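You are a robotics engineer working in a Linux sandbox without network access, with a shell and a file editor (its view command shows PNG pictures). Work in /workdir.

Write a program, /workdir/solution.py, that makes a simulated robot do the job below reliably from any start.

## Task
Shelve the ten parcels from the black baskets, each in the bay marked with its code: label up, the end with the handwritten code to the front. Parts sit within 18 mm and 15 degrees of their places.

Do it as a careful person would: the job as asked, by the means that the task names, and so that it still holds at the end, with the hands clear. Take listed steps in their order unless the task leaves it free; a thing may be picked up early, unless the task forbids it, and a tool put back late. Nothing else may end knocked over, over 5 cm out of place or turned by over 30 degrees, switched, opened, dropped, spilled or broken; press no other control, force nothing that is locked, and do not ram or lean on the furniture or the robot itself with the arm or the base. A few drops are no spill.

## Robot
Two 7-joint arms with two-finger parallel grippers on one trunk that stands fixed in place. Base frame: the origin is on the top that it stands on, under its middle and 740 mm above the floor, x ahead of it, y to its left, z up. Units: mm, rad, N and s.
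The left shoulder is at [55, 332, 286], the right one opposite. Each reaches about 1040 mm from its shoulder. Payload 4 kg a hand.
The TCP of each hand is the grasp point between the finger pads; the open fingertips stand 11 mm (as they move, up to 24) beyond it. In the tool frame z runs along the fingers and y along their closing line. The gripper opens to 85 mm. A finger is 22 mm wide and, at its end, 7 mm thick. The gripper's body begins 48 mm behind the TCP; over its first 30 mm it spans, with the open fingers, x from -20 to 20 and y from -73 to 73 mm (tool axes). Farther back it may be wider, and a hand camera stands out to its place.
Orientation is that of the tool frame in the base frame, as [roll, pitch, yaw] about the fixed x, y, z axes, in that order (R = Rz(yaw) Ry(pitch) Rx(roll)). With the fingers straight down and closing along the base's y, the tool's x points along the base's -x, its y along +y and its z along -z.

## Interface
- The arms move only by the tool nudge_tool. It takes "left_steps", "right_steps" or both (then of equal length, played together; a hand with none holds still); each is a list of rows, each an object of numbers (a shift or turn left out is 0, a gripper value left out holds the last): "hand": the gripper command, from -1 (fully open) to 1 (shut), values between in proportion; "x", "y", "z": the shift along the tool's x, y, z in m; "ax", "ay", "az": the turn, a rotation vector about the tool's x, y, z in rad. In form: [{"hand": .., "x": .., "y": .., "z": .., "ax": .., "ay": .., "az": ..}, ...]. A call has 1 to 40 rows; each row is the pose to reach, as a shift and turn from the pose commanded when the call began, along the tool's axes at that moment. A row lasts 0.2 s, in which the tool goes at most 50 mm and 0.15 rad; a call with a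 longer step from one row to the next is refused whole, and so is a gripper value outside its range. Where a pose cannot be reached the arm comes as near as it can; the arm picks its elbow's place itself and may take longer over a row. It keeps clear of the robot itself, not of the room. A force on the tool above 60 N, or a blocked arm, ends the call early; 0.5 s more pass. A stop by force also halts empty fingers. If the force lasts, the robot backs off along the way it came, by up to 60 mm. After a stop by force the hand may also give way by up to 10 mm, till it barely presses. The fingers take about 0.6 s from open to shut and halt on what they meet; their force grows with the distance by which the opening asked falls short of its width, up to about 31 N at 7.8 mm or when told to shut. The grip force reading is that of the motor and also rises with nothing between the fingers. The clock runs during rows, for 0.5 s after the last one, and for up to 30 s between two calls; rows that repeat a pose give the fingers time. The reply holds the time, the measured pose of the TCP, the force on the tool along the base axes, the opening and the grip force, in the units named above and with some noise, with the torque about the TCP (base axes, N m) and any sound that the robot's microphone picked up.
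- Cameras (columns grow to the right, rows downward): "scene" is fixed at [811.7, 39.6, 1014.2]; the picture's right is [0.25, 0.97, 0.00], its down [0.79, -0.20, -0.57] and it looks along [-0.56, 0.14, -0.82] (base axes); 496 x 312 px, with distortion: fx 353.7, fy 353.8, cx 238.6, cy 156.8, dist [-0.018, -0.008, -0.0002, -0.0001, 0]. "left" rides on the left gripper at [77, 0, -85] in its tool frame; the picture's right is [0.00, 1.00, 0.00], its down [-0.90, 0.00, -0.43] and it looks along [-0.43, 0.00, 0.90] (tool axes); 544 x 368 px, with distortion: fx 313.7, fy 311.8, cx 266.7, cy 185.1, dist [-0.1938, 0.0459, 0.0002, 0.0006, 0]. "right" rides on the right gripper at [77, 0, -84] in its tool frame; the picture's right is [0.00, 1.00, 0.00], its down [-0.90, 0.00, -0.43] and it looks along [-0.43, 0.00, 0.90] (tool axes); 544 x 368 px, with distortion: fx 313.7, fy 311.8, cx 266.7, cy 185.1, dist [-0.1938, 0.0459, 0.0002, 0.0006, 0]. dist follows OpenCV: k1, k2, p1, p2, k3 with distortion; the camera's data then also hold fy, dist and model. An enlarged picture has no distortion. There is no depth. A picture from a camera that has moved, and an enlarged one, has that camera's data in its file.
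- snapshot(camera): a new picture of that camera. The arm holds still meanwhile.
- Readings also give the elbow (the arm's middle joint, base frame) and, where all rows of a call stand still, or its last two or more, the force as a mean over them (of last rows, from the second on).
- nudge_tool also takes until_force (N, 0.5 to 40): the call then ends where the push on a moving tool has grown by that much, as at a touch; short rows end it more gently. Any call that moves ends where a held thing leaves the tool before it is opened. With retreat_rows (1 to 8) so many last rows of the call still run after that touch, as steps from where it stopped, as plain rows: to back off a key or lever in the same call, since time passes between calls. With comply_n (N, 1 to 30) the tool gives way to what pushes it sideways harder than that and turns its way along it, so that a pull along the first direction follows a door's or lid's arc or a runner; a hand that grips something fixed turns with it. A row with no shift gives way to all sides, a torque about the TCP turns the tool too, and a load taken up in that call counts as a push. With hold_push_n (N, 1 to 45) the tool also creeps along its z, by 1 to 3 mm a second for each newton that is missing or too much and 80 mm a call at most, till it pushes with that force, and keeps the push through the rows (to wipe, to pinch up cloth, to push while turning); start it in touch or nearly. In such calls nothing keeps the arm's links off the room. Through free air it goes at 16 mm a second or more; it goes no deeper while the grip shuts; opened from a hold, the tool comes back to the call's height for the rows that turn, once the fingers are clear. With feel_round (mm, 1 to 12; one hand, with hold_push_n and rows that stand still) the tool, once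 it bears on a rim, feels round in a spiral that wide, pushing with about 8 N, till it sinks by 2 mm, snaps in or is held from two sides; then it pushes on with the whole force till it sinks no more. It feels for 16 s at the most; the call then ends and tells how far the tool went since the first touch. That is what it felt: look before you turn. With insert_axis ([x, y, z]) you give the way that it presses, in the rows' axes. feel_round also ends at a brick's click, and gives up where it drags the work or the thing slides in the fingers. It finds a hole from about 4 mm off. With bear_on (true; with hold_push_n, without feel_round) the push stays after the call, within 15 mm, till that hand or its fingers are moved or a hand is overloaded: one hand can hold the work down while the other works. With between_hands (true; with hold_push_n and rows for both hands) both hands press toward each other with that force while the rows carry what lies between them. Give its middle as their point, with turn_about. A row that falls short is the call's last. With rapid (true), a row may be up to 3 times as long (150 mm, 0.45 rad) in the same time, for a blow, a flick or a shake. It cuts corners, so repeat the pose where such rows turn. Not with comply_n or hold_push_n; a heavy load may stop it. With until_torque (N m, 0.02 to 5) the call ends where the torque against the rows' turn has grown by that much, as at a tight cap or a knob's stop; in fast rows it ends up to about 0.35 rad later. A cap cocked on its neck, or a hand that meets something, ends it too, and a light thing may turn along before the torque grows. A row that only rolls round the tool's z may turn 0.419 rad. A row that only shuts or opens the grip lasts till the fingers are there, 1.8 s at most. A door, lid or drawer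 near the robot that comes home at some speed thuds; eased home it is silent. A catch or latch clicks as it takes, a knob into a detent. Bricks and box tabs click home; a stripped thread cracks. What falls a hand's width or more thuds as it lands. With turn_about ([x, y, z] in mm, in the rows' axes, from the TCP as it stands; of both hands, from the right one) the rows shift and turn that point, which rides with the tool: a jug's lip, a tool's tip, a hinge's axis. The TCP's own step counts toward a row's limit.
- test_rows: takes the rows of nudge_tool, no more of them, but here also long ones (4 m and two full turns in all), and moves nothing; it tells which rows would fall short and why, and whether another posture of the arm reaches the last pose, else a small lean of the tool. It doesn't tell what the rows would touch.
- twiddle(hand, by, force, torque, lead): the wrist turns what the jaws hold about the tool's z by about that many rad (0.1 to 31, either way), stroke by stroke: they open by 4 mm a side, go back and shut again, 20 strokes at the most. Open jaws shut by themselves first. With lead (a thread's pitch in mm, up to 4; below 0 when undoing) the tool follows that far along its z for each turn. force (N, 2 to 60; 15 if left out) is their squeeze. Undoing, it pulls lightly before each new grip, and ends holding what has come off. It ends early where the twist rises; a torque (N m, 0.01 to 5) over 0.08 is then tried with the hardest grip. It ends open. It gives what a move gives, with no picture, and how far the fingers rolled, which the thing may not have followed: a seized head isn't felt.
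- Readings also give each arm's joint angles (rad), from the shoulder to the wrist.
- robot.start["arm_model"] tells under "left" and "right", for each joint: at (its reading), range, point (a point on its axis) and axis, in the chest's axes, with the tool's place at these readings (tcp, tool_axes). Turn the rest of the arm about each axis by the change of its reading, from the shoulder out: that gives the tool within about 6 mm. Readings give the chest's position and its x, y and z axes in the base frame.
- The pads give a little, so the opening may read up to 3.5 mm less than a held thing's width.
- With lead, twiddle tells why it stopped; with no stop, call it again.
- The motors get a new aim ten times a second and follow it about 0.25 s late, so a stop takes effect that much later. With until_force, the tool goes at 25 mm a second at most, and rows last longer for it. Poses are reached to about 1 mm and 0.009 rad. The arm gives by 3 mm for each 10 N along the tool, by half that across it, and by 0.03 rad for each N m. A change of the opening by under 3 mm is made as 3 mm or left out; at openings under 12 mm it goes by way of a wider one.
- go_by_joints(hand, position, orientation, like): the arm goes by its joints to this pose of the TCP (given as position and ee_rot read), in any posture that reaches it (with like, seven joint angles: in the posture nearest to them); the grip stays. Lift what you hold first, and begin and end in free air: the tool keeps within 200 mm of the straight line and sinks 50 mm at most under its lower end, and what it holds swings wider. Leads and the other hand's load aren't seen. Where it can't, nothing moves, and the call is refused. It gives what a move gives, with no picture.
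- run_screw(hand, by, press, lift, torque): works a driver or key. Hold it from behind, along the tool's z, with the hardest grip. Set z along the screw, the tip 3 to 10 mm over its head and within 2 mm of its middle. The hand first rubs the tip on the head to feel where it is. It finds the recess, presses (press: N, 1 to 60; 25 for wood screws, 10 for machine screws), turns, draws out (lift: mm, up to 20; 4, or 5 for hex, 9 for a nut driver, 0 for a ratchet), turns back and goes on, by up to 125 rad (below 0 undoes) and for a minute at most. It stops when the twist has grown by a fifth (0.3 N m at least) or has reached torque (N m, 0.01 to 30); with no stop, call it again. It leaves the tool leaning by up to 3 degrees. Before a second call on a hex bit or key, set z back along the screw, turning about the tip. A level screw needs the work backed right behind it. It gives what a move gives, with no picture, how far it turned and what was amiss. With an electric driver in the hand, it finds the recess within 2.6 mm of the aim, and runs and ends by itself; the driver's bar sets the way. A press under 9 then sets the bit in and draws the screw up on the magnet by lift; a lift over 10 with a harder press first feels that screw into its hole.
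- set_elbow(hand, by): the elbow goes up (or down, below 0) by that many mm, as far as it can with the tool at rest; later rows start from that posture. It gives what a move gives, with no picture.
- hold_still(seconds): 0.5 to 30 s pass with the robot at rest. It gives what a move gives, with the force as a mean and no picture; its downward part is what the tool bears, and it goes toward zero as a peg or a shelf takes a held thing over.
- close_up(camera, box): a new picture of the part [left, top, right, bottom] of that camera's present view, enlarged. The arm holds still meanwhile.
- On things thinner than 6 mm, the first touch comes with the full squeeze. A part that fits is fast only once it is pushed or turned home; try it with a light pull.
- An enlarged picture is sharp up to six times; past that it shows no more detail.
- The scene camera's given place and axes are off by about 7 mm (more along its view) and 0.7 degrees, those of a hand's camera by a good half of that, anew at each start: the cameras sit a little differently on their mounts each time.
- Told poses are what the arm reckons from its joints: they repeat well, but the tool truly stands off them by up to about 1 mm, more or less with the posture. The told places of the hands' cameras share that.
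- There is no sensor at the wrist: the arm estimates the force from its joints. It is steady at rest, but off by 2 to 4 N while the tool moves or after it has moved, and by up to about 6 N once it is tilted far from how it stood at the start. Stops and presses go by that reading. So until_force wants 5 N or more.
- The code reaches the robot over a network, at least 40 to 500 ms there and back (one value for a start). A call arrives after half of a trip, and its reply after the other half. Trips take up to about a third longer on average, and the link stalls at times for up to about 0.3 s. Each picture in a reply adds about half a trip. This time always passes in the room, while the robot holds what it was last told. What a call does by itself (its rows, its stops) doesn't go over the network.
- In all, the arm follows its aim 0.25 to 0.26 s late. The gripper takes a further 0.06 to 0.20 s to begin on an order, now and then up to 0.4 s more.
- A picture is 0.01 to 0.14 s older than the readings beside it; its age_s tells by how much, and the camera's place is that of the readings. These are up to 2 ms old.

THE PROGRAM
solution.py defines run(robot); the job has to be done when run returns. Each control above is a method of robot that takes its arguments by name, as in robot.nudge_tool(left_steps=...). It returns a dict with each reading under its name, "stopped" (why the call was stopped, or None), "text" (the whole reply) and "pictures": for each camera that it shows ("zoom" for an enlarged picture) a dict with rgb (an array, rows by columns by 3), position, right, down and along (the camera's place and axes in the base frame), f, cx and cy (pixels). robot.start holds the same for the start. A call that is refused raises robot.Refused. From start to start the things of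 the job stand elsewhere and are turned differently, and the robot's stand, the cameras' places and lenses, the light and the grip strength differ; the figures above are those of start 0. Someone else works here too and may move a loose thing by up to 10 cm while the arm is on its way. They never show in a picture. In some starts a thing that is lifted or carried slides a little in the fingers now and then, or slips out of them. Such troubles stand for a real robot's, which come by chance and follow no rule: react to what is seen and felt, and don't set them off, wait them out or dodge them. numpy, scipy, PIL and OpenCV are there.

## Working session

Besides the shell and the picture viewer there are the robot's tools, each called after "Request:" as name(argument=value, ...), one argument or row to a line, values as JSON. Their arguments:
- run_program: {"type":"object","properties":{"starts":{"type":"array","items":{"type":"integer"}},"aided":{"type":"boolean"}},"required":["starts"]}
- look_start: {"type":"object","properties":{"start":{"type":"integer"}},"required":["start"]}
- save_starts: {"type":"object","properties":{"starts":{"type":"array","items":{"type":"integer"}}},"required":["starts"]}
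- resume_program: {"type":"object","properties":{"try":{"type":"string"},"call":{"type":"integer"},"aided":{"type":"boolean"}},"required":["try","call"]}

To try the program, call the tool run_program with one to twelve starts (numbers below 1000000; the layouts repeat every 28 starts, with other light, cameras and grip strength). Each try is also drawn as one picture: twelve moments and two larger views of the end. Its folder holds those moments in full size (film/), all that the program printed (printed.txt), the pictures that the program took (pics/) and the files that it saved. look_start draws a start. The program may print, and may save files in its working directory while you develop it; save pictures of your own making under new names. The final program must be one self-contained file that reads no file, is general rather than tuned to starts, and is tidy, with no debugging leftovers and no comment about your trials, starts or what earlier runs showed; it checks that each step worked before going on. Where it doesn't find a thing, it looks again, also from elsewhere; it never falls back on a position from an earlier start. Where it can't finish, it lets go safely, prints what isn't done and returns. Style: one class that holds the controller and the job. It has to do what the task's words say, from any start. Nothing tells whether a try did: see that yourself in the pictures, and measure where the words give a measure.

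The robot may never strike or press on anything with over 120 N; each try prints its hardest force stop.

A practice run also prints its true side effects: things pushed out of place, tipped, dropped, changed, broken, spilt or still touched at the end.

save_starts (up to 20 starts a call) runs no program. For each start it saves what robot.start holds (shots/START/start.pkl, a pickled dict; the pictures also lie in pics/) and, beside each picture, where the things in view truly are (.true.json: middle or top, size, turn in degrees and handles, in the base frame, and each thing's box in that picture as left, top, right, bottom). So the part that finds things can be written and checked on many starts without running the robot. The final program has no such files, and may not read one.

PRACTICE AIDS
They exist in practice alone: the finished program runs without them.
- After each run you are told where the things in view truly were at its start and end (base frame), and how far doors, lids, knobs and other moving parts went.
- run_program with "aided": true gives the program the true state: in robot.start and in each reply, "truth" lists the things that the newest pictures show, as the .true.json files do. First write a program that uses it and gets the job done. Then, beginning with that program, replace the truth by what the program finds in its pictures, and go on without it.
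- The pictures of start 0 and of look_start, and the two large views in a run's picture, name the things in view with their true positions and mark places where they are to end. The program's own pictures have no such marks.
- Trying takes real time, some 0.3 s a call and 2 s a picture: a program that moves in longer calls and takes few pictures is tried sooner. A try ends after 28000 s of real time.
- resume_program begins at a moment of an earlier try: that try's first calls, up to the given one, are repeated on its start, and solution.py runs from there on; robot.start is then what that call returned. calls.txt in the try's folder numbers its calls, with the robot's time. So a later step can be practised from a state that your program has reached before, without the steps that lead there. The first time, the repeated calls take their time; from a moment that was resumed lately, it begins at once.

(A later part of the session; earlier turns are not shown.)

```bash
cd /workdir && sed -n 1,420p dev/core.py
```

```text
"""Shelve ten coded parcels from two baskets, each in the bay whose tag bears its code.

Units are mm and rad. A pose is a pair of a position and axes (as columns). A parcel's frame lies in
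the middle of its label, with x toward the end that bears the handwritten code (the foot of the
label) and z out of the label. A grip is the tool's pose in that frame.
"""
import functools
import itertools
from types import SimpleNamespace

import cv2
import numpy as np
from scipy import ndimage, optimize
from scipy.spatial.transform import Rotation

PARCEL_COUNT, MOST_TRIES = 10, 12  # tries for each parcel

# The rack, from the middle of its lower front edge: x to the front, z up from the table.
BAY_PITCH, BAY_DEPTH, BAY_SETBACK, BAYS_PER_TIER, DIVIDER_HEIGHT = 78.0, 126.0, 67.0, 5, 12.0
TIERS = ((0.0, 25.3, 40.0), (140.0, 120.5, 135.0))  # set back by, tag height, shelf height
TAG_AXES = np.array([[0.0, 0, 1], [0, 1, 0], [-1, 0, 0]])

BASKET_SIZE, BASKET_RIM, BASKET_WALL, BASKET_FLOOR = (356.0, 210.0), 34.0, 6.0, 4.0
USUAL_TOP = 58.0  # of a parcel in a basket

# The printed form of a label: from and to along it, from and to across it, brightness.
LABEL_LAYOUT = (
    (0, 1, 0, 1, 1.0), (.02, .09, .04, .40, .62), (.02, .09, .62, .95, .8), (.12, .26, .08, .9, .56),
    (.27, .35, .2, .8, .8), (.36, .55, .05, .62, .9), (.38, .54, .7, .95, .6), (.62, .85, .15, .42, .66),
    (.72, .77, .42, .62, .6), (.62, .85, .62, .88, .68), (.9, .95, .1, .7, .8))
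LABEL_SHARE = 0.89  # of the parcel's width
TEXTURE_STEP = 0.8
FLAT, FREE, IN_GRIP = [0, 1, 5], [0, 1, 2, 3, 4, 5], [0, 1, 2, 4, 5]  # freedoms of a picture fit

FULL_GAP = 85.2
CAMERA_ON_TOOL = np.array([77.0, 0.0, -85.0])
ELBOW_LIMIT = -105.0  # the elbow stays ahead of this x, off the wall behind the robot
SLIDE = 15.0  # room under a carried parcel in case it slides down
BLOCKED = 100.0  # the cost of a grip that would touch something
NO_LOAD = np.empty((0, 3))
UP = np.array([0.0, 0.0, 1.0])
FLIP = np.diag([1.0, -1.0, -1.0])  # the usual grip's axes: fingers down, camera over the parcel's front


def turn(vector):
    return Rotation.from_rotvec(vector).as_matrix()


def rotvec(axes):
    return Rotation.from_matrix(axes).as_rotvec()


def heading(yaw):
    return turn([0.0, 0.0, yaw])


def wrap(angle):
    return (angle + np.pi) % (2 * np.pi) - np.pi


def yaw_of(axes):
    return np.arctan2(axes[1, 0], axes[0, 0])


def downward(yaw, pitch=0.0):
    """Tool axes with the fingers down and the camera toward yaw; pitch tips the fingers away from it."""
    return heading(yaw) @ FLIP @ turn([0.0, -pitch, 0.0])


def raised(position, height):
    return np.array([position[0], position[1], max(position[2], height)])


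def grid(centre, axes, size, step):
    """Points of a plane patch, with rows along its x axis and columns along its y axis."""
    a, b = [(np.arange(n) - (n - 1) / 2) * step for n in np.round(np.divide(size, step)).astype(int)]
    return centre + a[:, None, None] * axes[:, 0] + b[None, :, None] * axes[:, 1]


def cast(eye, points, height):
    """Where points show on a level plane, seen from eye."""
    return eye + (points - eye) * (eye[2] - height) / np.maximum(eye[2] - points[..., 2:], 1.0)


def levelled(axes):
    """The axes of a box, turned so that it rests on its lowest face."""
    top = axes[:, np.argmax(abs(axes[2]))]
    return turn(np.cross(top * np.sign(top[2]), UP) / np.sinc(np.arccos(min(abs(top[2]), 1)) / np.pi)) @ axes


def turns_to_go(top):
    """How many quarter turns in the hand bring the label up when this side of a parcel is on top."""
    return 0 if top[2] > 0.5 else 1 if abs(top[0]) > 0.5 else 2


def tool_pose(pose, grip):
    return pose[0] + pose[1] @ grip.at, pose[1] @ grip.axes


def block(centre, yaw, length, width, top):
    """An upright obstacle that reaches down to the table."""
    return np.array([centre[0], centre[1], yaw, length / 2, width / 2, top])


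def clearance(points, blocks):
    """The least distance of the points (..., n, 3) from each block; below zero inside it."""
    x, y, yaw, half_length, half_width, top = np.reshape(blocks, (-1, 6)).T
    dx, dy = points[..., 0, None] - x, points[..., 1, None] - y
    along = abs(dx * np.cos(yaw) + dy * np.sin(yaw)) - half_length
    across = abs(dy * np.cos(yaw) - dx * np.sin(yaw)) - half_width
    return np.maximum(np.maximum(along, across), points[..., 2, None] - top).min(axis=-2)


def print_on(patch):
    """A label's print, with light and shadow taken out."""
    paper = cv2.morphologyEx(patch, cv2.MORPH_CLOSE, np.ones((9, 9), np.uint8))
    return (patch + 10) / (cv2.GaussianBlur(paper, (0, 0), 1) + 10)


def tip_reach(gap):
    """How far the fingertips stand beyond the TCP at this opening."""
    return np.sqrt(57.5 ** 2 - (gap / 2 - 5.6) ** 2) - 33.0


def hand_outline(gap):
    """Points round fingers, knuckles, camera and wrist, in the tool frame."""
    profile = ((0, 0, 11), (3.7, 0, 11), (7.5, 0, 11), (14, 6, 8), (14, 39, 14), (23, 42, 14), (32, 45, 14))
    points = [(x * half, side * (gap / 2 + out), tip_reach(gap) - up)
              for out, up, half in profile for side in (-1, 1) for x in (-1, 0, 1)]
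    points += [(x, y, -48) for x in (-20, 20) for y in (-70, 0, 70)]
    points += [(x, y, z) for x, z in ((-58, -78), (60, -78), (97, -78), (97, -118)) for y in (-22, 22)]
    points += [(x, y, z) for x, y in ((48, 0), (-48, 0), (0, 48), (0, -48)) for z in (-130, -190, -250, -310)]
    return np.array(points, float)


class ParcelShelver:
    """Drives the arm that stands behind the rack and does the job with it."""

    def __init__(self, robot):
        self.robot = robot
        self.reading = robot.start
        self.hand = None
        self.mount = np.zeros(6)  # how the hand camera sits off its told place: shift, turn
        self.rack = None
        self.bays = []
        self.baskets = []
        self.parcels = []
        self.load = NO_LOAD  # outline of the held parcel in the tool frame

    # ------------------------------------------------------------------ the arm

    def pose(self):
        axes = Rotation.from_euler("xyz", self.reading[self.hand + "_ee_rot"]).as_matrix()
        return np.array(self.reading[self.hand + "_position"], float), axes

    def gap(self):
        return self.reading[self.hand + "_finger_gap"]

    def holds(self):
        return self.reading[self.hand + "_finger_force"] > 5

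    def joints(self):
        return np.array(self.reading[self.hand + "_joint angles"], float)

    def model(self):
        return self.robot.start["arm_model"][self.hand]

    def arm_foot(self):
        return np.array(self.model()["point"][0][:2])

    def bearing(self, point):
        return np.arctan2(*(point[:2] - self.arm_foot())[::-1])

    def is_at(self, position, axes):
        here, here_axes = self.pose()
        return np.linalg.norm(here - position) < 7 and np.linalg.norm(rotvec(here_axes.T @ axes)) < 0.04

    def kinematics(self, joints):
        """The tool's pose, the elbow's place and the tool's Jacobian at these joint angles."""
        model = self.model()
        axes, shift, hinges = np.eye(3), np.array(self.robot.start["chest position"], float), []
        for angle, at, point, axis in zip(joints, model["at"], model["point"], model["axis"]):
            hinges.append((axes @ point + shift, axes @ axis))
            step = turn(np.multiply(axis, angle - at))
            shift, axes = shift + axes @ (point - step @ point), axes @ step
        position, (points, directions) = axes @ model["tcp"] + shift, np.swapaxes(hinges, 0, 1)
        return SimpleNamespace(position=position, axes=axes @ np.transpose(model["tool_axes"]), elbow=points[3],
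                               jacobian=np.c_[np.cross(directions, position - points), 300 * directions].T)

    def posture(self, position, axes):
        """Joint angles for a pose, with the elbow up as far as the joints' ranges allow; None if out of reach."""
        def misses(joints):
            arm = self.kinematics(joints)
            return np.r_[arm.position - position, 300 * rotvec(arm.axes @ axes.T), 2 * joints[2]]

        def slopes(joints):
            return np.vstack([self.kinematics(joints).jacobian, 2 * np.eye(7)[2]])

        low, high = np.transpose(self.model()["range"])
        spare = np.array([0.05, 0.05, 0.05, 0.0, 0.05, 0.0, 0.25])
        found = []
        for roll in (-2.0, 0.0, 2.0):
            seed = [self.bearing(position) * self.model()["axis"][0][2], 0.3, 0, 1.6, 0, 1.2, roll]
            fit = optimize.least_squares(misses, np.clip(seed, low + 0.3, high - 0.3), slopes,
                                         (low + spare, high - spare), max_nfev=40)
            if np.linalg.norm(fit.fun[:6]) < 2 and self.kinematics(fit.x).elbow[0] > ELBOW_LIMIT:
                found.append(fit.x)
        return min(found, key=lambda joints: abs(joints[2]) + 0.1 * abs(joints[6]), default=None)

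    def follows_well(self, poses, twist):
        """Whether the arm, moving its joints as little as it can, follows a path with the elbow up and forward."""
        joints, (low, high) = self.joints(), np.transpose(self.model()["range"])
        rear = min(ELBOW_LIMIT, self.kinematics(joints).elbow[0] - 5)
        for position, axes in poses:
            for share in (1 / 3, 1 / 2, 1):
                arm = self.kinematics(joints)
                miss = np.r_[position - arm.position, 300 * rotvec(axes @ arm.axes.T)]
                joints = joints + share * np.linalg.pinv(arm.jacobian) @ miss
            if arm.elbow[0] < rear or np.any(joints < low) or np.any(joints > high):
                return False
        return abs(joints[2]) < twist and low[6] + 0.2 < joints[6] < high[6] - 0.2

    # ------------------------------------------------------------------ motion

    def play(self, poses, **options):
        """Run through the poses, one a row. True if nothing stopped the arm."""
        while poses:
            here, here_axes = self.pose()
            rows = []
            for position, axes in poses[:40]:
                swing = rotvec(here_axes.T @ axes)
                if rows and np.linalg.norm(swing) > 2.8:
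                    break
                values = [*(here_axes.T @ (position - here) / 1000), *swing]
                rows.append(dict(zip(("x", "y", "z", "ax", "ay", "az"), map(float, values))))
            poses = poses[len(rows):]
            try:
                self.reading = self.robot.nudge_tool(**{self.hand + "_steps": rows}, **options)
            except self.robot.Refused:
                return False
            if self.reading["stopped"]:
                return False
        return True

    def set_gap(self, gap):
        command = float(np.clip(1 - 2 * gap / FULL_GAP, -1, 1))
        self.reading = self.robot.nudge_tool(**{self.hand + "_steps": [{"hand": command}]})

    def unwound(self, position, axes, near):
        """A pose as (position, yaw, lean), with the yaw counted within half a turn of near."""
        yaw = near + wrap(2 * np.arctan2(*Rotation.from_matrix(axes @ FLIP).as_quat()[2:]) - near)
        return position, yaw, rotvec(downward(yaw).T @ axes)

    def leg(self, start, end, stride=34.0):
        """Eased poses from one (position, yaw, lean) to the next."""
        (p0, yaw0, lean0), (p1, yaw1, lean1) = start, end
        swing = abs(yaw1 - yaw0) + np.linalg.norm(lean1 - lean0)
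        count = int(max(np.linalg.norm(p1 - p0) / stride, swing / 0.115)) + 2
        share = np.cumsum(np.minimum(1, np.minimum(np.arange(count) + 1, count - np.arange(count)) / 2))
        return [(p0 + (p1 - p0) * t, downward(yaw0 + (yaw1 - yaw0) * t) @ turn(lean0 + (lean1 - lean0) * t))
                for t in share / share[-1]]

    def line(self, position, axes, stride=34.0, **options):
        """Go straight to a pose near by."""
        start = self.unwound(*self.pose(), 0.0)
        return self.play(self.leg(start, self.unwound(position, axes, start[1]), stride), **options)

    def gently(self, position, axes):
        """Go slowly to a pose and stop at a touch. A stop counts only if it comes again."""
        loaded = self.holds()
        return any(self.line(position, axes, 5.0, until_force=8) for _ in range(2) if self.holds() == loaded)

    def crossing(self, start, end):
        """The level part of a journey; it swings wide of the arm's own foot."""
        foot = self.arm_foot()
        least = min(200.0, *[np.linalg.norm(p[0][:2] - foot) for p in (start, end)])
        for stride in (34.0, 24.0, 14.0):
            poses = self.leg(start, end, stride)
            for position, _ in poses:
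                out = position[:2] - foot
                position[:2] = foot + out * max(1, least / np.linalg.norm(out))
            if np.linalg.norm(np.diff([p for p, _ in poses], axis=0), axis=1).max() < 46:
                break
        return poses

    def travel(self, position, axes):
        """Go up as far as the things on the way ask, across, and down to a pose."""
        here, here_axes = self.pose()
        sense = -np.sign(np.dot(self.model()["axis"][6], self.model()["tool_axes"][2]))
        start = self.unwound(here, here_axes, self.bearing(here) + sense * self.joints()[6])
        end = self.unwound(position, axes, self.bearing(position))
        outline, blocks = np.vstack([hand_outline(self.gap()), self.load]), self.low_blocks()
        ceiling = max(b[5] for b in blocks) + 55 - min((outline @ a[2]).min() for a in (here_axes, axes))
        for height in np.arange(min(here[2], position[2], ceiling), ceiling + 10, 10):
            first, last = [(raised(p[0], height), *p[1:]) for p in (start, end)]
            across = self.crossing(first, last)
            if clearance(np.vstack([p + outline @ a.T for p, a in across]), blocks).min() > 14:
                break
        poses = (self.leg(start, first) if height > here[2] + 1 else []) + across
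        poses += self.leg(last, end) if height > position[2] + 1 else []
        if self.follows_well(poses, 1.6 if len(self.load) else 0.6):
            return self.play(poses) and self.is_at(position, axes)
        return self.swing(position, axes, ceiling)

    def swing(self, position, axes, height):
        """Reach a pose by the joints, from a height that clears everything; this puts the elbow up again."""
        here, here_axes = self.pose()
        if here[2] < height - 2 and not self.line(raised(here, height), here_axes):
            return False
        if not self.by_joints(raised(position, height), axes):
            for bearing in (self.bearing(here) / 2, self.bearing(position) / 2):
                if not self.reading["stopped"]:
                    self.by_joints(np.r_[self.arm_foot() + 400 * heading(bearing)[:2, 0], height], downward(bearing))
            if self.reading["stopped"] or not self.by_joints(raised(position, height), axes):
                return False
        return (height < position[2] + 2 or self.line(position, axes)) and self.is_at(position, axes)

    def by_joints(self, position, axes):
        joints = self.posture(position, axes)
        if joints is None:
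            return False
        try:
            self.reading = self.robot.go_by_joints(
                hand=self.hand, position=position.tolist(), like=joints.tolist(),
                orientation=Rotation.from_matrix(axes).as_euler("xyz").tolist())
        except self.robot.Refused:
            return False
        return not self.reading["stopped"]

    def park(self):
        """Take the hand out to its own side, high over everything."""
        spot = np.r_[self.arm_foot() + [160, np.sign(self.arm_foot()[1]) * 330], 380]
        return self.travel(spot, downward(0.5 * self.bearing(spot)))

    def aim(self, place, yaw, pitch):
        """Bring the hand camera to a place, or as near to it as the arm and the things round about allow."""
        axes, outward = downward(yaw, pitch), heading(self.bearing(place))[:, 0]
        blocks = self.low_blocks() + self.tall_blocks()
        detours = itertools.product((0, 50, -50, 100, -100, 150), (0, 40, 80, 120))
        for out, up in sorted(detours, key=np.linalg.norm):
            position = place + out * outward + up * UP - axes @ CAMERA_ON_TOOL
            if clearance(position + hand_outline(self.gap()) @ axes.T, blocks).min() > 20 \
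                    and self.posture(position, axes) is not None:
                return self.travel(position, axes)
        return False

    # ------------------------------------------------------------------ pictures

    def as_view(self, picture):
        rgb = picture["rgb"].astype(np.float32)
        return SimpleNamespace(
            rgb=rgb, paper=rgb.min(axis=2), red=rgb[..., 0].copy(),
            place=np.array(picture["position"], float),
            axes=np.array([picture["right"], picture["down"], picture["along"]], float).T,
            focus=np.array([picture["f"], picture.get("fy", picture["f"])]),
            middle=np.array([picture["cx"], picture["cy"]]), dist=picture.get("dist", np.zeros(5)))

    def snapshot(self):
        return self.as_view(self.robot.snapshot(camera=self.hand)["pictures"][self.hand])

    def close_up(self, view, point, half_width):
        """An enlarged picture of what lies round a point of the present view."""
        height, width = view.paper.shape
        half = half_width * view.focus[0] / np.linalg.norm(point - view.place) * np.array([1, height / width])
        half = np.minimum(half, [width / 2, height / 2])
        middle = np.clip(self.project(view, point[None])[0], half, [width, height] - half)
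        box = [int(v) for v in (*(middle - half), *(middle + half))]
        return self.as_view(self.robot.close_up(camera=self.hand, box=box)["pictures"]["zoom"])

    def camera(self, view):
        return view.place + view.axes @ self.mount[:3], view.axes @ turn(self.mount[3:])

    def direction(self, view, points):
        """Where points lie in the camera's ideal picture plane."""
        place, axes = self.camera(view)
        local = (points - place) @ axes
        return local[..., :2] / np.maximum(local[..., 2:], 1e-3)

    def project(self, view, points):
        x, y = np.moveaxis(self.direction(view, points), -1, 0)
        k1, k2, p1, p2, k3 = view.dist
        r = np.minimum(x * x + y * y, 2.5)
        gain = 1 + r * (k1 + r * (k2 + r * k3))
        bent = np.stack([x * gain + 2 * p1 * x * y + p2 * (r + 2 * x * x),
                         y * gain + 2 * p2 * x * y + p1 * (r + 2 * y * y)], axis=-1)
        return np.where(r[..., None] < 2.5, bent * view.focus + view.middle, -1e4)

    def sample(self, view, image, points, step=None):
        """The image's values at a grid of points, smoothed to suit its step, and which points are in view."""
        if step:
            distance = np.linalg.norm(points.mean(axis=(0, 1)) - view.place)
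            image = cv2.GaussianBlur(image, (0, 0), max(0.3, 0.4 * step * view.focus[0] / distance))
        u, v = np.moveaxis(self.project(view, points).astype(np.float32), -1, 0)
        inside = (u >= 0) & (u <= image.shape[1] - 1) & (v >= 0) & (v <= image.shape[0] - 1)
        return cv2.remap(image, u, v, cv2.INTER_LINEAR, borderMode=cv2.BORDER_REPLICATE), inside

    def cardboard(self, view):
        """How brown each pixel is, with the picture's colour cast taken out."""
        rgb = cv2.GaussianBlur(view.rgb, (0, 0), 0.8)
        cast = np.median((rgb[..., 0] + 10) / (rgb[..., 2] + 10))
        red, blue = rgb[..., 0], rgb[..., 2] * np.float32(np.clip(cast, 0.7, 1.25))
        return (red - blue) / (red + blue + 20)

    def search(self, view, image, patterns, step, centre, span, yaws, least):
        """Where patterns match on the level plane through centre, best first: (score, point, yaw, pattern)."""
        plan, inside = self.sample(view, image, grid(centre, np.eye(3), (2 * span, 2 * span), step), step)
        plan[~inside] = np.median(plan)
        middle, hits = (len(plan) - 1) / 2, []
        for yaw in yaws:
            warp = cv2.getRotationMatrix2D((middle, middle), -np.degrees(yaw), 1)
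            turned = cv2.warpAffine(plan, warp, plan.shape, borderMode=cv2.BORDER_REFLECT)
            for number, pattern in enumerate(patterns):
                score = cv2.matchTemplate(turned, pattern, cv2.TM_CCOEFF_NORMED)
                for peak in np.argwhere((score > least) & (score == cv2.dilate(score, np.ones((15, 15))))):
                    offset = (peak + (np.array(pattern.shape) - 1) / 2 - middle) * step
                    hits.append((score[tuple(peak)], centre + heading(yaw) @ [*offset, 0], yaw, number))
        return sorted(hits, key=lambda hit: -hit[0])

    def align(self, view, image, pattern, step, centre, axes, free, blurs=(2.5, 1.2), prepare=np.asarray):
        """Fit a flat pattern to the picture; free picks from its shifts, its turns and its scale."""
```

```bash
cd /workdir && sed -n 420,800p dev/core.py
```

```text
        """Fit a flat pattern to the picture; free picks from its shifts, its turns and its scale."""
        place, _ = self.camera(view)
        local, scale = grid(np.zeros(3), np.eye(3), np.multiply(pattern.shape, step), step), 1.0
        image = cv2.GaussianBlur(image, (0, 0), max(0.3, 0.4 * step * view.focus[0] / np.linalg.norm(centre - place)))

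        def detail(values, inside, blur):
            weight = inside.astype(np.float32)
            fine, coarse = [cv2.GaussianBlur(values * weight, (0, 0), sigma / step)
                            / np.maximum(cv2.GaussianBlur(weight, (0, 0), sigma / step), 1e-3)
                            for sigma in (blur, 3 * blur + 4)]
            return (fine - coarse) / ((fine - coarse)[inside].std() + 1e-6)

        for blur in blurs:
            for _ in range(15):
                patch, inside = self.sample(view, image, centre + scale * local @ axes.T)
                core = ndimage.binary_erosion(inside)
                eye = (place - centre) @ axes
                if core.mean() < 0.35 or eye[2] < 10:
                    return SimpleNamespace(centre=centre, axes=axes, scale=scale, score=0.0, seen=0.0)
                seen, wanted = detail(prepare(patch), inside, blur), detail(pattern, inside, blur)
                du, dv = [slope[core] for slope in np.gradient((seen + wanted) / 2, step * scale)]
                points = scale * local[core]
                rays = points - eye
                slope = np.stack([du, dv, -(du * rays[:, 0] + dv * rays[:, 1]) / rays[:, 2]], axis=1)
                jacobian = np.c_[slope, np.cross(points, slope) / 30, (slope * points).sum(axis=1) / 30][:, free]
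                miss = (wanted - seen)[core]
                weighted = jacobian.T / (1 + (miss / 0.7) ** 2)
                normal = weighted @ jacobian
                change = np.zeros(7)
                damping = (1e-4 * np.trace(normal) / len(free) + 1e-9) * np.eye(len(free))
                change[free] = np.linalg.solve(normal + damping, weighted @ miss)
                change *= min(1, 2 * blur / max(abs(change).max(), 1e-9))
                centre, axes = centre + axes @ change[:3], axes @ turn(change[3:6] / 30)
                scale *= np.exp(change[6] / 30)
                if abs(change).max() < 0.03:
                    break
        score = float(np.mean(seen[core] * wanted[core]) / (seen[core].std() * wanted[core].std() + 1e-6))
        return SimpleNamespace(centre=centre, axes=axes, scale=scale, score=score, seen=float(inside.mean()))

    # ------------------------------------------------------------------ labels, tags and codes

    def label_pattern(self, width, step):
        points = grid(np.zeros(3), np.eye(3), (1.55 * width, 1.1 * width), step / 2)
        along, across = points[..., 0] / (1.414 * width) + 0.5, points[..., 1] / width + 0.5
        pattern = np.full(along.shape, 0.35, np.float32)
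        for top, foot, left, right, shade in LABEL_LAYOUT:
            pattern[(along > top) & (along < foot) & (across > left) & (across < right)] = shade
        return cv2.resize(pattern, None, fx=0.5, fy=0.5, interpolation=cv2.INTER_AREA)

    def find_labels(self, view, centre, span):
        """The upward labels round a point, as they show on the level plane through it."""
        widths, labels, tried = (37, 41, 45, 50, 55), [], []
        patterns = [cv2.GaussianBlur(self.label_pattern(width, 1.6), (0, 0), 0.8) for width in widths]
        hits = self.search(view, view.paper, patterns, 1.6, centre, span, np.radians(range(0, 360, 10)), 0.45)
        for _, point, yaw, number in hits:
            if len(tried) < 24 and all(np.linalg.norm(point - other) > 10 for other in tried) \
                    and all(np.linalg.norm(point - label.centre) > 38 for label in labels):
                tried.append(point)
                pattern = self.label_pattern(widths[number], TEXTURE_STEP)
                fits = [self.align(view, view.paper, pattern, TEXTURE_STEP, point, heading(yaw + flip), FLAT + [6])
                        for flip in (0, np.pi)]
                label = max(fits, key=lambda fit: fit.score)
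                if label.score > 0.72 and label.seen > 0.9:
                    label.width = widths[number] * label.scale
                    labels.append(label)
        return labels

    def tag_pattern(self, step, count=1):
        points = grid(np.zeros(3), np.eye(3), (28, 48 + BAY_PITCH * (count - 1)), step / 2)
        up, across = abs(points[..., 0]), abs((points[..., 1] + BAY_PITCH / 2) % BAY_PITCH - BAY_PITCH / 2)
        pattern = np.where((up < 12) & (across < 20), 1.0, 0.78).astype(np.float32)
        pattern[(up < 6.5) & (across > 4.5) & (across < 13)] = 0.62
        pattern[(up < 1) & (across < 13)] = 0.45
        return cv2.resize(pattern, None, fx=0.5, fy=0.5, interpolation=cv2.INTER_AREA)

    def find_tag_rows(self, view):
        """The rack's pose at which both rows of tags match best: (score, front middle, yaw)."""
        step, best = 1.5, (-1.0, None, None)
        row = self.tag_pattern(step, BAYS_PER_TIER)
        for yaw in np.radians(np.arange(-15, 16, 1.5)):
            axes = heading(yaw)
            for ahead in np.arange(70, 260, 3.0):
                front, score = view.place * [1, 1, 0] - [ahead, 0, 0], 0
                for back, height, _ in TIERS:
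                    strip = grid(front + axes @ [-back, 0, height], axes @ TAG_AXES, (len(row) * step, 660), step)
                    score = score + cv2.matchTemplate(self.sample(view, view.red, strip)[0], row, cv2.TM_CCOEFF_NORMED)[0]
                peak = int(np.argmax(score))
                if score[peak] / len(TIERS) > best[0]:
                    best = (score[peak] / len(TIERS), front + axes[:, 1] * (peak - (len(score) - 1) / 2) * step, yaw)
        return best

    def read_digits(self, view, centre, axes, size):
        """The ink of the two digits of a code, each brought to one size."""
        patch = cv2.GaussianBlur(self.sample(view, view.red, grid(centre, axes, size, size[0] / 60))[0], (0, 0), 1)
        white, black = np.percentile(patch, [70, 4])
        ink = np.clip((white - patch) / (white - black + 1e-6), 0, 1).astype(np.float32)
        _, blobs, stats, _ = cv2.connectedComponentsWithStats((ink > 0.5).astype(np.uint8))
        height, width = ink.shape
        strokes = np.isin(blobs, [i for i, (x, y, w, h, area) in enumerate(stats) if i and area > 40
                                  and y < 0.65 * height and y + h > 0.35 * height
                                  and x < 0.92 * width and x + w > 0.08 * width])
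        if not strokes.any():
            return []
        ink *= cv2.dilate(strokes.astype(np.uint8), np.ones((5, 5)))
        first, last = np.flatnonzero(strokes.any(axis=0))[[0, -1]]
        wide, digits = int(0.36 * (last - first)) + 1, []
        for columns in (slice(first, first + wide), slice(last + 1 - wide, last + 1)):
            top, foot = np.flatnonzero(strokes[:, columns].any(axis=1))[[0, -1]]
            digit = cv2.resize(ink[top:foot + 1, columns], (24, 32), interpolation=cv2.INTER_AREA)
            digits.append(cv2.GaussianBlur(np.pad(digit, 4), (0, 0), 1.3))
        return digits

    def likeness(self, code, other):
        """How alike two handwritten codes are, allowing for slant and breadth; 1 is the same."""
        warps = [np.float32([[wide, slant, 20 - 16 * wide - 20 * slant], [0, 1, 2]])
                 for wide in (0.85, 1, 1.18) for slant in (-0.15, 0, 0.15)]
        return sum(max(cv2.matchTemplate(cv2.warpAffine(a, warp, (40, 44)), b, cv2.TM_CCOEFF_NORMED).max()
                       for warp in warps) for a, b in zip(code, other)) / 2

    # ------------------------------------------------------------------ survey

    def middle_of_work(self, pictures):
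        """The y half way along the cardboard that shows next to white paper and black plastic."""
        table = grid(np.array([260.0, 0, USUAL_TOP]), np.eye(3), (540, 2000), 6.0)
        masks = np.zeros((3, *table.shape[:2]), np.uint8)
        for picture in pictures:
            view = self.as_view(picture)
            bright = view.rgb.max(axis=2)
            for mask, image in zip(masks, (self.cardboard(view) - 0.18, view.paper - 1.2 * np.median(view.paper),
                                           0.4 * np.median(bright) - bright)):
                values, inside = self.sample(view, image, table)
                mask[inside & (values > 0)] = 1
        parcels = masks[0] & cv2.dilate(masks[1], np.ones((9, 9))) & cv2.dilate(masks[2], np.ones((9, 9))) > 0
        return np.percentile(table[parcels][:, 1], [5, 95]).mean() if parcels.any() else 0.0

    def read_tags(self):
        """Look closely at the rack from the front. Gives the pictures, or None if a tag doesn't show."""
        front, axes, views, close = self.rack.front, heading(self.rack.yaw), [], []
        for side in (100, -100):
            self.aim(front + axes @ [180, side, 250], self.rack.yaw, 0.7)
            views.append(self.snapshot())
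            close += [self.close_up(views[-1], front + axes @ [-back, side, height], 150) for back, height, _ in TIERS]
        self.bays = []
        for (back, height, shelf), column in itertools.product(TIERS, range(BAYS_PER_TIER)):
            offset = np.array([-back, BAY_PITCH * (column - (BAYS_PER_TIER - 1) / 2), height])
            for view in close + views:
                tag = self.align(view, view.red, self.tag_pattern(0.5), 0.5, front + axes @ offset,
                                 axes @ TAG_AXES, [0, 1], (2.5, 1.5))
                if tag.seen > 0.99 and tag.score > 0.5:
                    self.bays.append(SimpleNamespace(
                        centre=tag.centre, axes=tag.axes, offset=offset, shelf=shelf, portrait=view,
                        code=self.read_digits(view, tag.centre, tag.axes, (19, 35))))
                    break
            else:
                return None
        return close + views

    def find_rack(self, y):
        """Look for the rack with each arm in turn, the one nearer to y first. Gives the pictures of the tags."""
        hands = [("left", "right"), ("right", "left")]
        for working, self.hand in hands if y > 0 else hands[::-1]:
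            self.park()
            self.hand = working
            foot = self.arm_foot()[1]
            for offset in (0, 120, -120):
                self.aim(np.array([580, np.clip(y, foot - 100, foot + 100) + offset, 380]), 0.0, 0.4)
                view = self.snapshot()
                score, front, yaw = self.find_tag_rows(view)
                if score > 0.25:
                    self.rack = SimpleNamespace(front=front, yaw=yaw)
                    views = self.read_tags()
                    if views:
                        return views + [view]
                    self.rack = None
        return None

    def sideways(self, point):
        """The camera's yaw that suits the arm over a point: outward beside the rack, forward over it."""
        aside = point[1] - self.rack.front[1]
        return np.pi / 2 * np.sign(aside) if abs(aside) > 200 else 0.0

    def overview(self, point):
        """A picture from high over a point."""
        yaw = self.sideways(point)
        self.aim(np.r_[point[:2], 430] + 10 * heading(yaw)[:, 0], yaw, -0.25)
        return self.snapshot()

    def lookouts(self, near):
        """Points over the whole of the work, the nearest first."""
        points = [np.array([x, self.rack.front[1] + y, USUAL_TOP])
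                  for x, y in [(280, -130), (280, 130), (430, 0), *itertools.product((130, 340), (-500, -300, 300, 500))]]
        return sorted(points, key=lambda point: np.linalg.norm(point - near))

    def find_basket(self, view, near):
        """The pose of the basket round a point, from its dark rim against the table."""
        step = 3.0
        points = grid(np.zeros(3), np.eye(3), np.add(BASKET_SIZE, 30), step)
        out = (abs(points[..., :2]) - np.divide(BASKET_SIZE, 2)).max(axis=-1)
        pattern = np.clip(out / step + 0.5, 0, 1).astype(np.float32)
        grey = view.rgb.mean(axis=2)
        table = np.minimum(grey / np.percentile(grey, 60), 1).astype(np.float32)
        table[cv2.dilate((self.cardboard(view) > 0.1).astype(np.uint8), np.ones((3, 3))) > 0] = 0.3
        table = cv2.morphologyEx(table, cv2.MORPH_OPEN, np.ones((7, 7)))
        centre = np.array([near[0], near[1], BASKET_RIM])
        hits = self.search(view, table, [pattern], step, centre, 290, np.radians(np.arange(-45, 46, 1.5)), 0.3)
        if not hits:
            return None
        fit = self.align(view, table, pattern, step, hits[0][1], heading(hits[0][2]), FLAT, (3.0,))
        return SimpleNamespace(centre=fit.centre, yaw=yaw_of(fit.axes))

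    def note_basket(self, view, near):
        basket = self.find_basket(view, near)
        if basket:
            self.baskets = [b for b in self.baskets if np.linalg.norm(b.centre - basket.centre) > 200] + [basket]

    def meet_parcels(self, whole, near):
        """Take a portrait from straight above of each new label round a point. Gives the pictures."""
        labels = self.find_labels(whole, np.r_[near[:2], USUAL_TOP], 260)
        middle = min(labels, key=lambda label: np.linalg.norm((label.centre - near)[:2]), default=None)
        views = [whole]
        for label in sorted(labels, key=lambda label: (label is middle, label.centre[0])):
            if any(np.linalg.norm((label.centre - p.centre)[:2]) < 35 for p in self.parcels):
                continue
            self.aim(np.r_[label.centre[:2], 290], 0.0 if label is middle else self.sideways(near), -0.2)
            views.append(self.snapshot())
            close = self.close_up(views[-1], label.centre, 105)
            for seen in self.find_labels(close, label.centre, 70):
                if np.linalg.norm(seen.centre - label.centre) < 25:
                    self.parcels.append(SimpleNamespace(
                        centre=seen.centre, axes=seen.axes, label_width=seen.width, portrait=close,
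                        size=np.array([115.0, 56.0, 70.0]), located=True, tries=0))
        return views

    def track(self, thing, size, views, free, blurs):
        """The directions in which the pictures show a label or a tag, beginning with its portrait."""
        patch = grid(thing.centre, thing.axes, size, TEXTURE_STEP)
        texture = self.sample(thing.portrait, thing.portrait.paper, patch, TEXTURE_STEP)[0]
        sightings = [(thing.portrait, self.direction(thing.portrait, thing.centre))]
        for view in views:
            eye = (view.place - thing.centre) @ thing.axes
            if np.linalg.norm(view.place - thing.portrait.place) > 5 and eye[2] > 0.35 * np.linalg.norm(eye):
                fit = self.align(view, view.paper, texture, TEXTURE_STEP, thing.centre, thing.axes, free, blurs)
                if fit.score > 0.82 and fit.seen > 0.95:
                    sightings.append((view, self.direction(view, fit.centre)))
        return sightings

    def calibrate(self, basket_views, rack_views, blurs):
        """Adjust the camera's mounting and the places of labels and tags together to all pictures."""
        things = self.parcels + self.bays
        tracks = [self.track(p, np.multiply((1.5, 1.05), p.label_width), basket_views, FLAT + [6], blurs)
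                  for p in self.parcels] + [self.track(bay, (24, 40), rack_views, [0, 1], (1.5,)) for bay in self.bays]
        owner = [number for number, track in enumerate(tracks) for _ in track]
        views, directions = zip(*itertools.chain(*tracks))
        places, axes = np.array([v.place for v in views]), np.array([v.axes for v in views])
        heights = np.array([USUAL_TOP] * len(self.parcels) + [bay.offset[2] for bay in self.bays])
        leeway = np.array([30.0] * len(self.parcels) + [1.5] * len(self.bays))

        def misses(values):
            points = values[6:].reshape(-1, 3)
            local = (np.einsum("ni,nij->nj", points[owner] - places, axes) - values[:3]) @ turn(values[3:6] / 300)
            aside = local[:, :2] - np.array(directions) * local[:, 2:]
            return np.r_[aside.ravel() / 0.4, (points[:, 2] - heights) / leeway, values[:3] / 3, values[3:6] / 2]

        seed = np.r_[self.mount[:3], self.mount[3:] * 300, np.ravel([thing.centre for thing in things])]
        values = optimize.least_squares(misses, seed, loss="soft_l1").x
        ranges = [np.linalg.norm(p.centre - self.camera(p.portrait)[0]) for p in self.parcels]
        self.mount = np.r_[values[:3], values[3:6] / 300]
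        for thing, point in zip(things, values[6:].reshape(-1, 3)):
            thing.centre = point
        for parcel, track, before in zip(self.parcels, tracks, ranges):
            parcel.label_width *= np.linalg.norm(parcel.centre - self.camera(parcel.portrait)[0]) / before
            rays = [(view.place - parcel.centre) / np.linalg.norm(view.place - parcel.centre) for view, _ in track]
            parcel.parallax = np.linalg.norm(np.ptp(rays, axis=0))

    def describe(self, parcel):
        """Take a parcel's size, code and looks from its portrait."""
        view, width, step = parcel.portrait, parcel.label_width, 0.5
        label = self.align(view, view.paper, self.label_pattern(width, TEXTURE_STEP), TEXTURE_STEP,
                           parcel.centre, parcel.axes, [5], (1.2,))
        parcel.axes = label.axes
        parcel.code = self.read_digits(view, parcel.centre + 0.335 * width * parcel.axes[:, 0], parcel.axes,
                                       (0.43 * width, 0.92 * width))
        patch = grid(parcel.centre, parcel.axes, (1.37 * width, 0.92 * width), TEXTURE_STEP)
        parcel.texture = print_on(self.sample(view, view.paper, patch, TEXTURE_STEP)[0])
        brown, halves = self.cardboard(view), []
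        reach = np.arange(0.707 * width + 3, 66, step)
        for sense in (1, -1):
            strip = parcel.centre + sense * reach[:, None, None] * parcel.axes[:, 0] \
                + np.linspace(-0.45, 0.45, 21)[None, :, None] * width * parcel.axes[:, 1]
            profile = np.percentile(self.sample(view, brown, strip)[0], 60, axis=1)
            beyond = np.flatnonzero(profile < 0.5 * profile[:6].mean())
            halves.append(reach[beyond[0]] if len(beyond) else reach[-1])
        parcel.size = np.array([2 * min(halves), width / LABEL_SHARE, parcel.centre[2] - BASKET_FLOOR])

    def fit_rack(self):
        tags, offsets = [np.array([getattr(bay, name)[:2] for bay in self.bays]) for name in ("centre", "offset")]
        a, b = offsets - offsets.mean(axis=0), tags - tags.mean(axis=0)
        yaw = np.arctan2(np.sum(a[:, 0] * b[:, 1] - a[:, 1] * b[:, 0]), np.sum(a * b))
        front = np.r_[tags.mean(axis=0) - heading(yaw)[:2, :2] @ offsets.mean(axis=0), 0]
        self.rack = SimpleNamespace(front=front, yaw=yaw)

    def match_codes(self):
        """Give each parcel the bay whose tag is most like its code; forget those that are in doubt."""
        sure = [p for p in self.parcels if p.parallax > 0.2]
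        scores = np.reshape([self.likeness(p.code, bay.code) for p in sure for bay in self.bays], (-1, len(self.bays)))
        self.parcels = []
        for row, column in zip(*optimize.linear_sum_assignment(-scores)):
            if scores[row, column] > 0.8:
                sure[row].bay = self.bays[column]
                self.parcels.append(sure[row])

    def survey(self, shift):
        """Find rack, baskets and parcels, and which parcel goes where. shift moves the first looks aside."""
        self.rack, self.baskets, self.parcels, self.mount = None, [], [], np.zeros(6)
        rack_views = self.find_rack(self.middle_of_work(self.robot.start["pictures"].values()) + shift)
        if not rack_views:
            return
        views, sights = [], []
        for side in (-1, 1):
            near = self.rack.front + [shift - 160, side * 380, 0]
            for _ in range(3):
                whole = self.overview(near)
                basket = self.find_basket(whole, near)
                if basket is None or np.linalg.norm((basket.centre - near)[:2]) < 50:
                    break
                near = basket.centre
            sights.append((whole, near))
            views += self.meet_parcels(whole, near)
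        for near in self.lookouts(near):
            if len(self.parcels) < PARCEL_COUNT:
                views += self.meet_parcels(self.overview(near), near)
        for blurs in ((5, 2.5, 1.2), (1.2,)):
            self.calibrate(views, rack_views, blurs)
        self.fit_rack()
        for whole, near in sights:
            self.note_basket(whole, near)
        for parcel in self.parcels:
            self.describe(parcel)
        self.match_codes()

    # ------------------------------------------------------------------ keeping track

    def fit_label(self, parcel, view, free, pose, blurs=(4, 2.5, 1.2)):
        return self.align(view, view.paper, parcel.texture, TEXTURE_STEP, *pose, free, blurs, print_on)

    def refresh(self, parcel, view):
        """Take the parcel's pose from a close picture, if its label shows near where it was thought to be."""
        fit = self.fit_label(parcel, view, FLAT, (parcel.centre, parcel.axes))
        fit = self.fit_label(parcel, view, FREE, (fit.centre, fit.axes), (2.5, 1.2))
        if fit.score < 0.93 or fit.seen < 0.7:
            return False
        if fit.axes[2, 2] > np.cos(0.06):
            fit = self.fit_label(parcel, view, FLAT + [2], (fit.centre, levelled(fit.axes)), (1.2,))
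        parcel.centre, parcel.axes = fit.centre, fit.axes
        return True

    def recognise(self, view, near):
        """Take the poses of all parcels whose labels show level and upward round a point."""
        eye = self.camera(view)[0]
        for height in (USUAL_TOP, 160):
            for label in self.find_labels(view, np.r_[near[:2], height], 260):
                fits = [self.fit_label(p, view, FLAT + [2], (eye + (label.centre - eye) * p.label_width / label.width,
                                                             label.axes), (1.2,)) for p in self.parcels]
                parcel, fit = max(zip(self.parcels, fits), key=lambda pair: pair[1].score)
                if fit.score > 0.88:
                    tops = np.array([BASKET_FLOOR] + [shelf for _, _, shelf in TIERS]) + parcel.size[2]
                    top = min([*tops[abs(tops - fit.centre[2]) < 10], fit.centre[2]], key=lambda z: z not in tops)
                    parcel.centre, parcel.axes, parcel.located = cast(eye, fit.centre, top), fit.axes, True

    def stray_cardboard(self, view, centre, span):
        """The largest patch of cardboard that no located parcel explains, as points on the plane through centre."""
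        step, eye = 2.0, self.camera(view)[0]
        points = grid(centre, np.eye(3), (2 * span, 2 * span), step)
        brown, inside = self.sample(view, self.cardboard(view), points)
        mask = ((brown > 0.14) & inside & (abs(points[..., 1] - self.rack.front[1]) < 600)).astype(np.uint8)
        for parcel in self.parcels:
            if parcel.located:
                shadow = cast(eye, parcel.centre + self.corners(parcel, 3) @ parcel.axes.T, centre[2])
                cv2.fillConvexPoly(mask, cv2.convexHull(np.int32((shadow - points[0, 0])[:, 1::-1] / step + 0.5)), 0)
        mask = cv2.morphologyEx(mask, cv2.MORPH_OPEN, np.ones((3, 3)))
        patches = ndimage.label(cv2.dilate(mask, np.ones((31, 31))))[0] * mask
```

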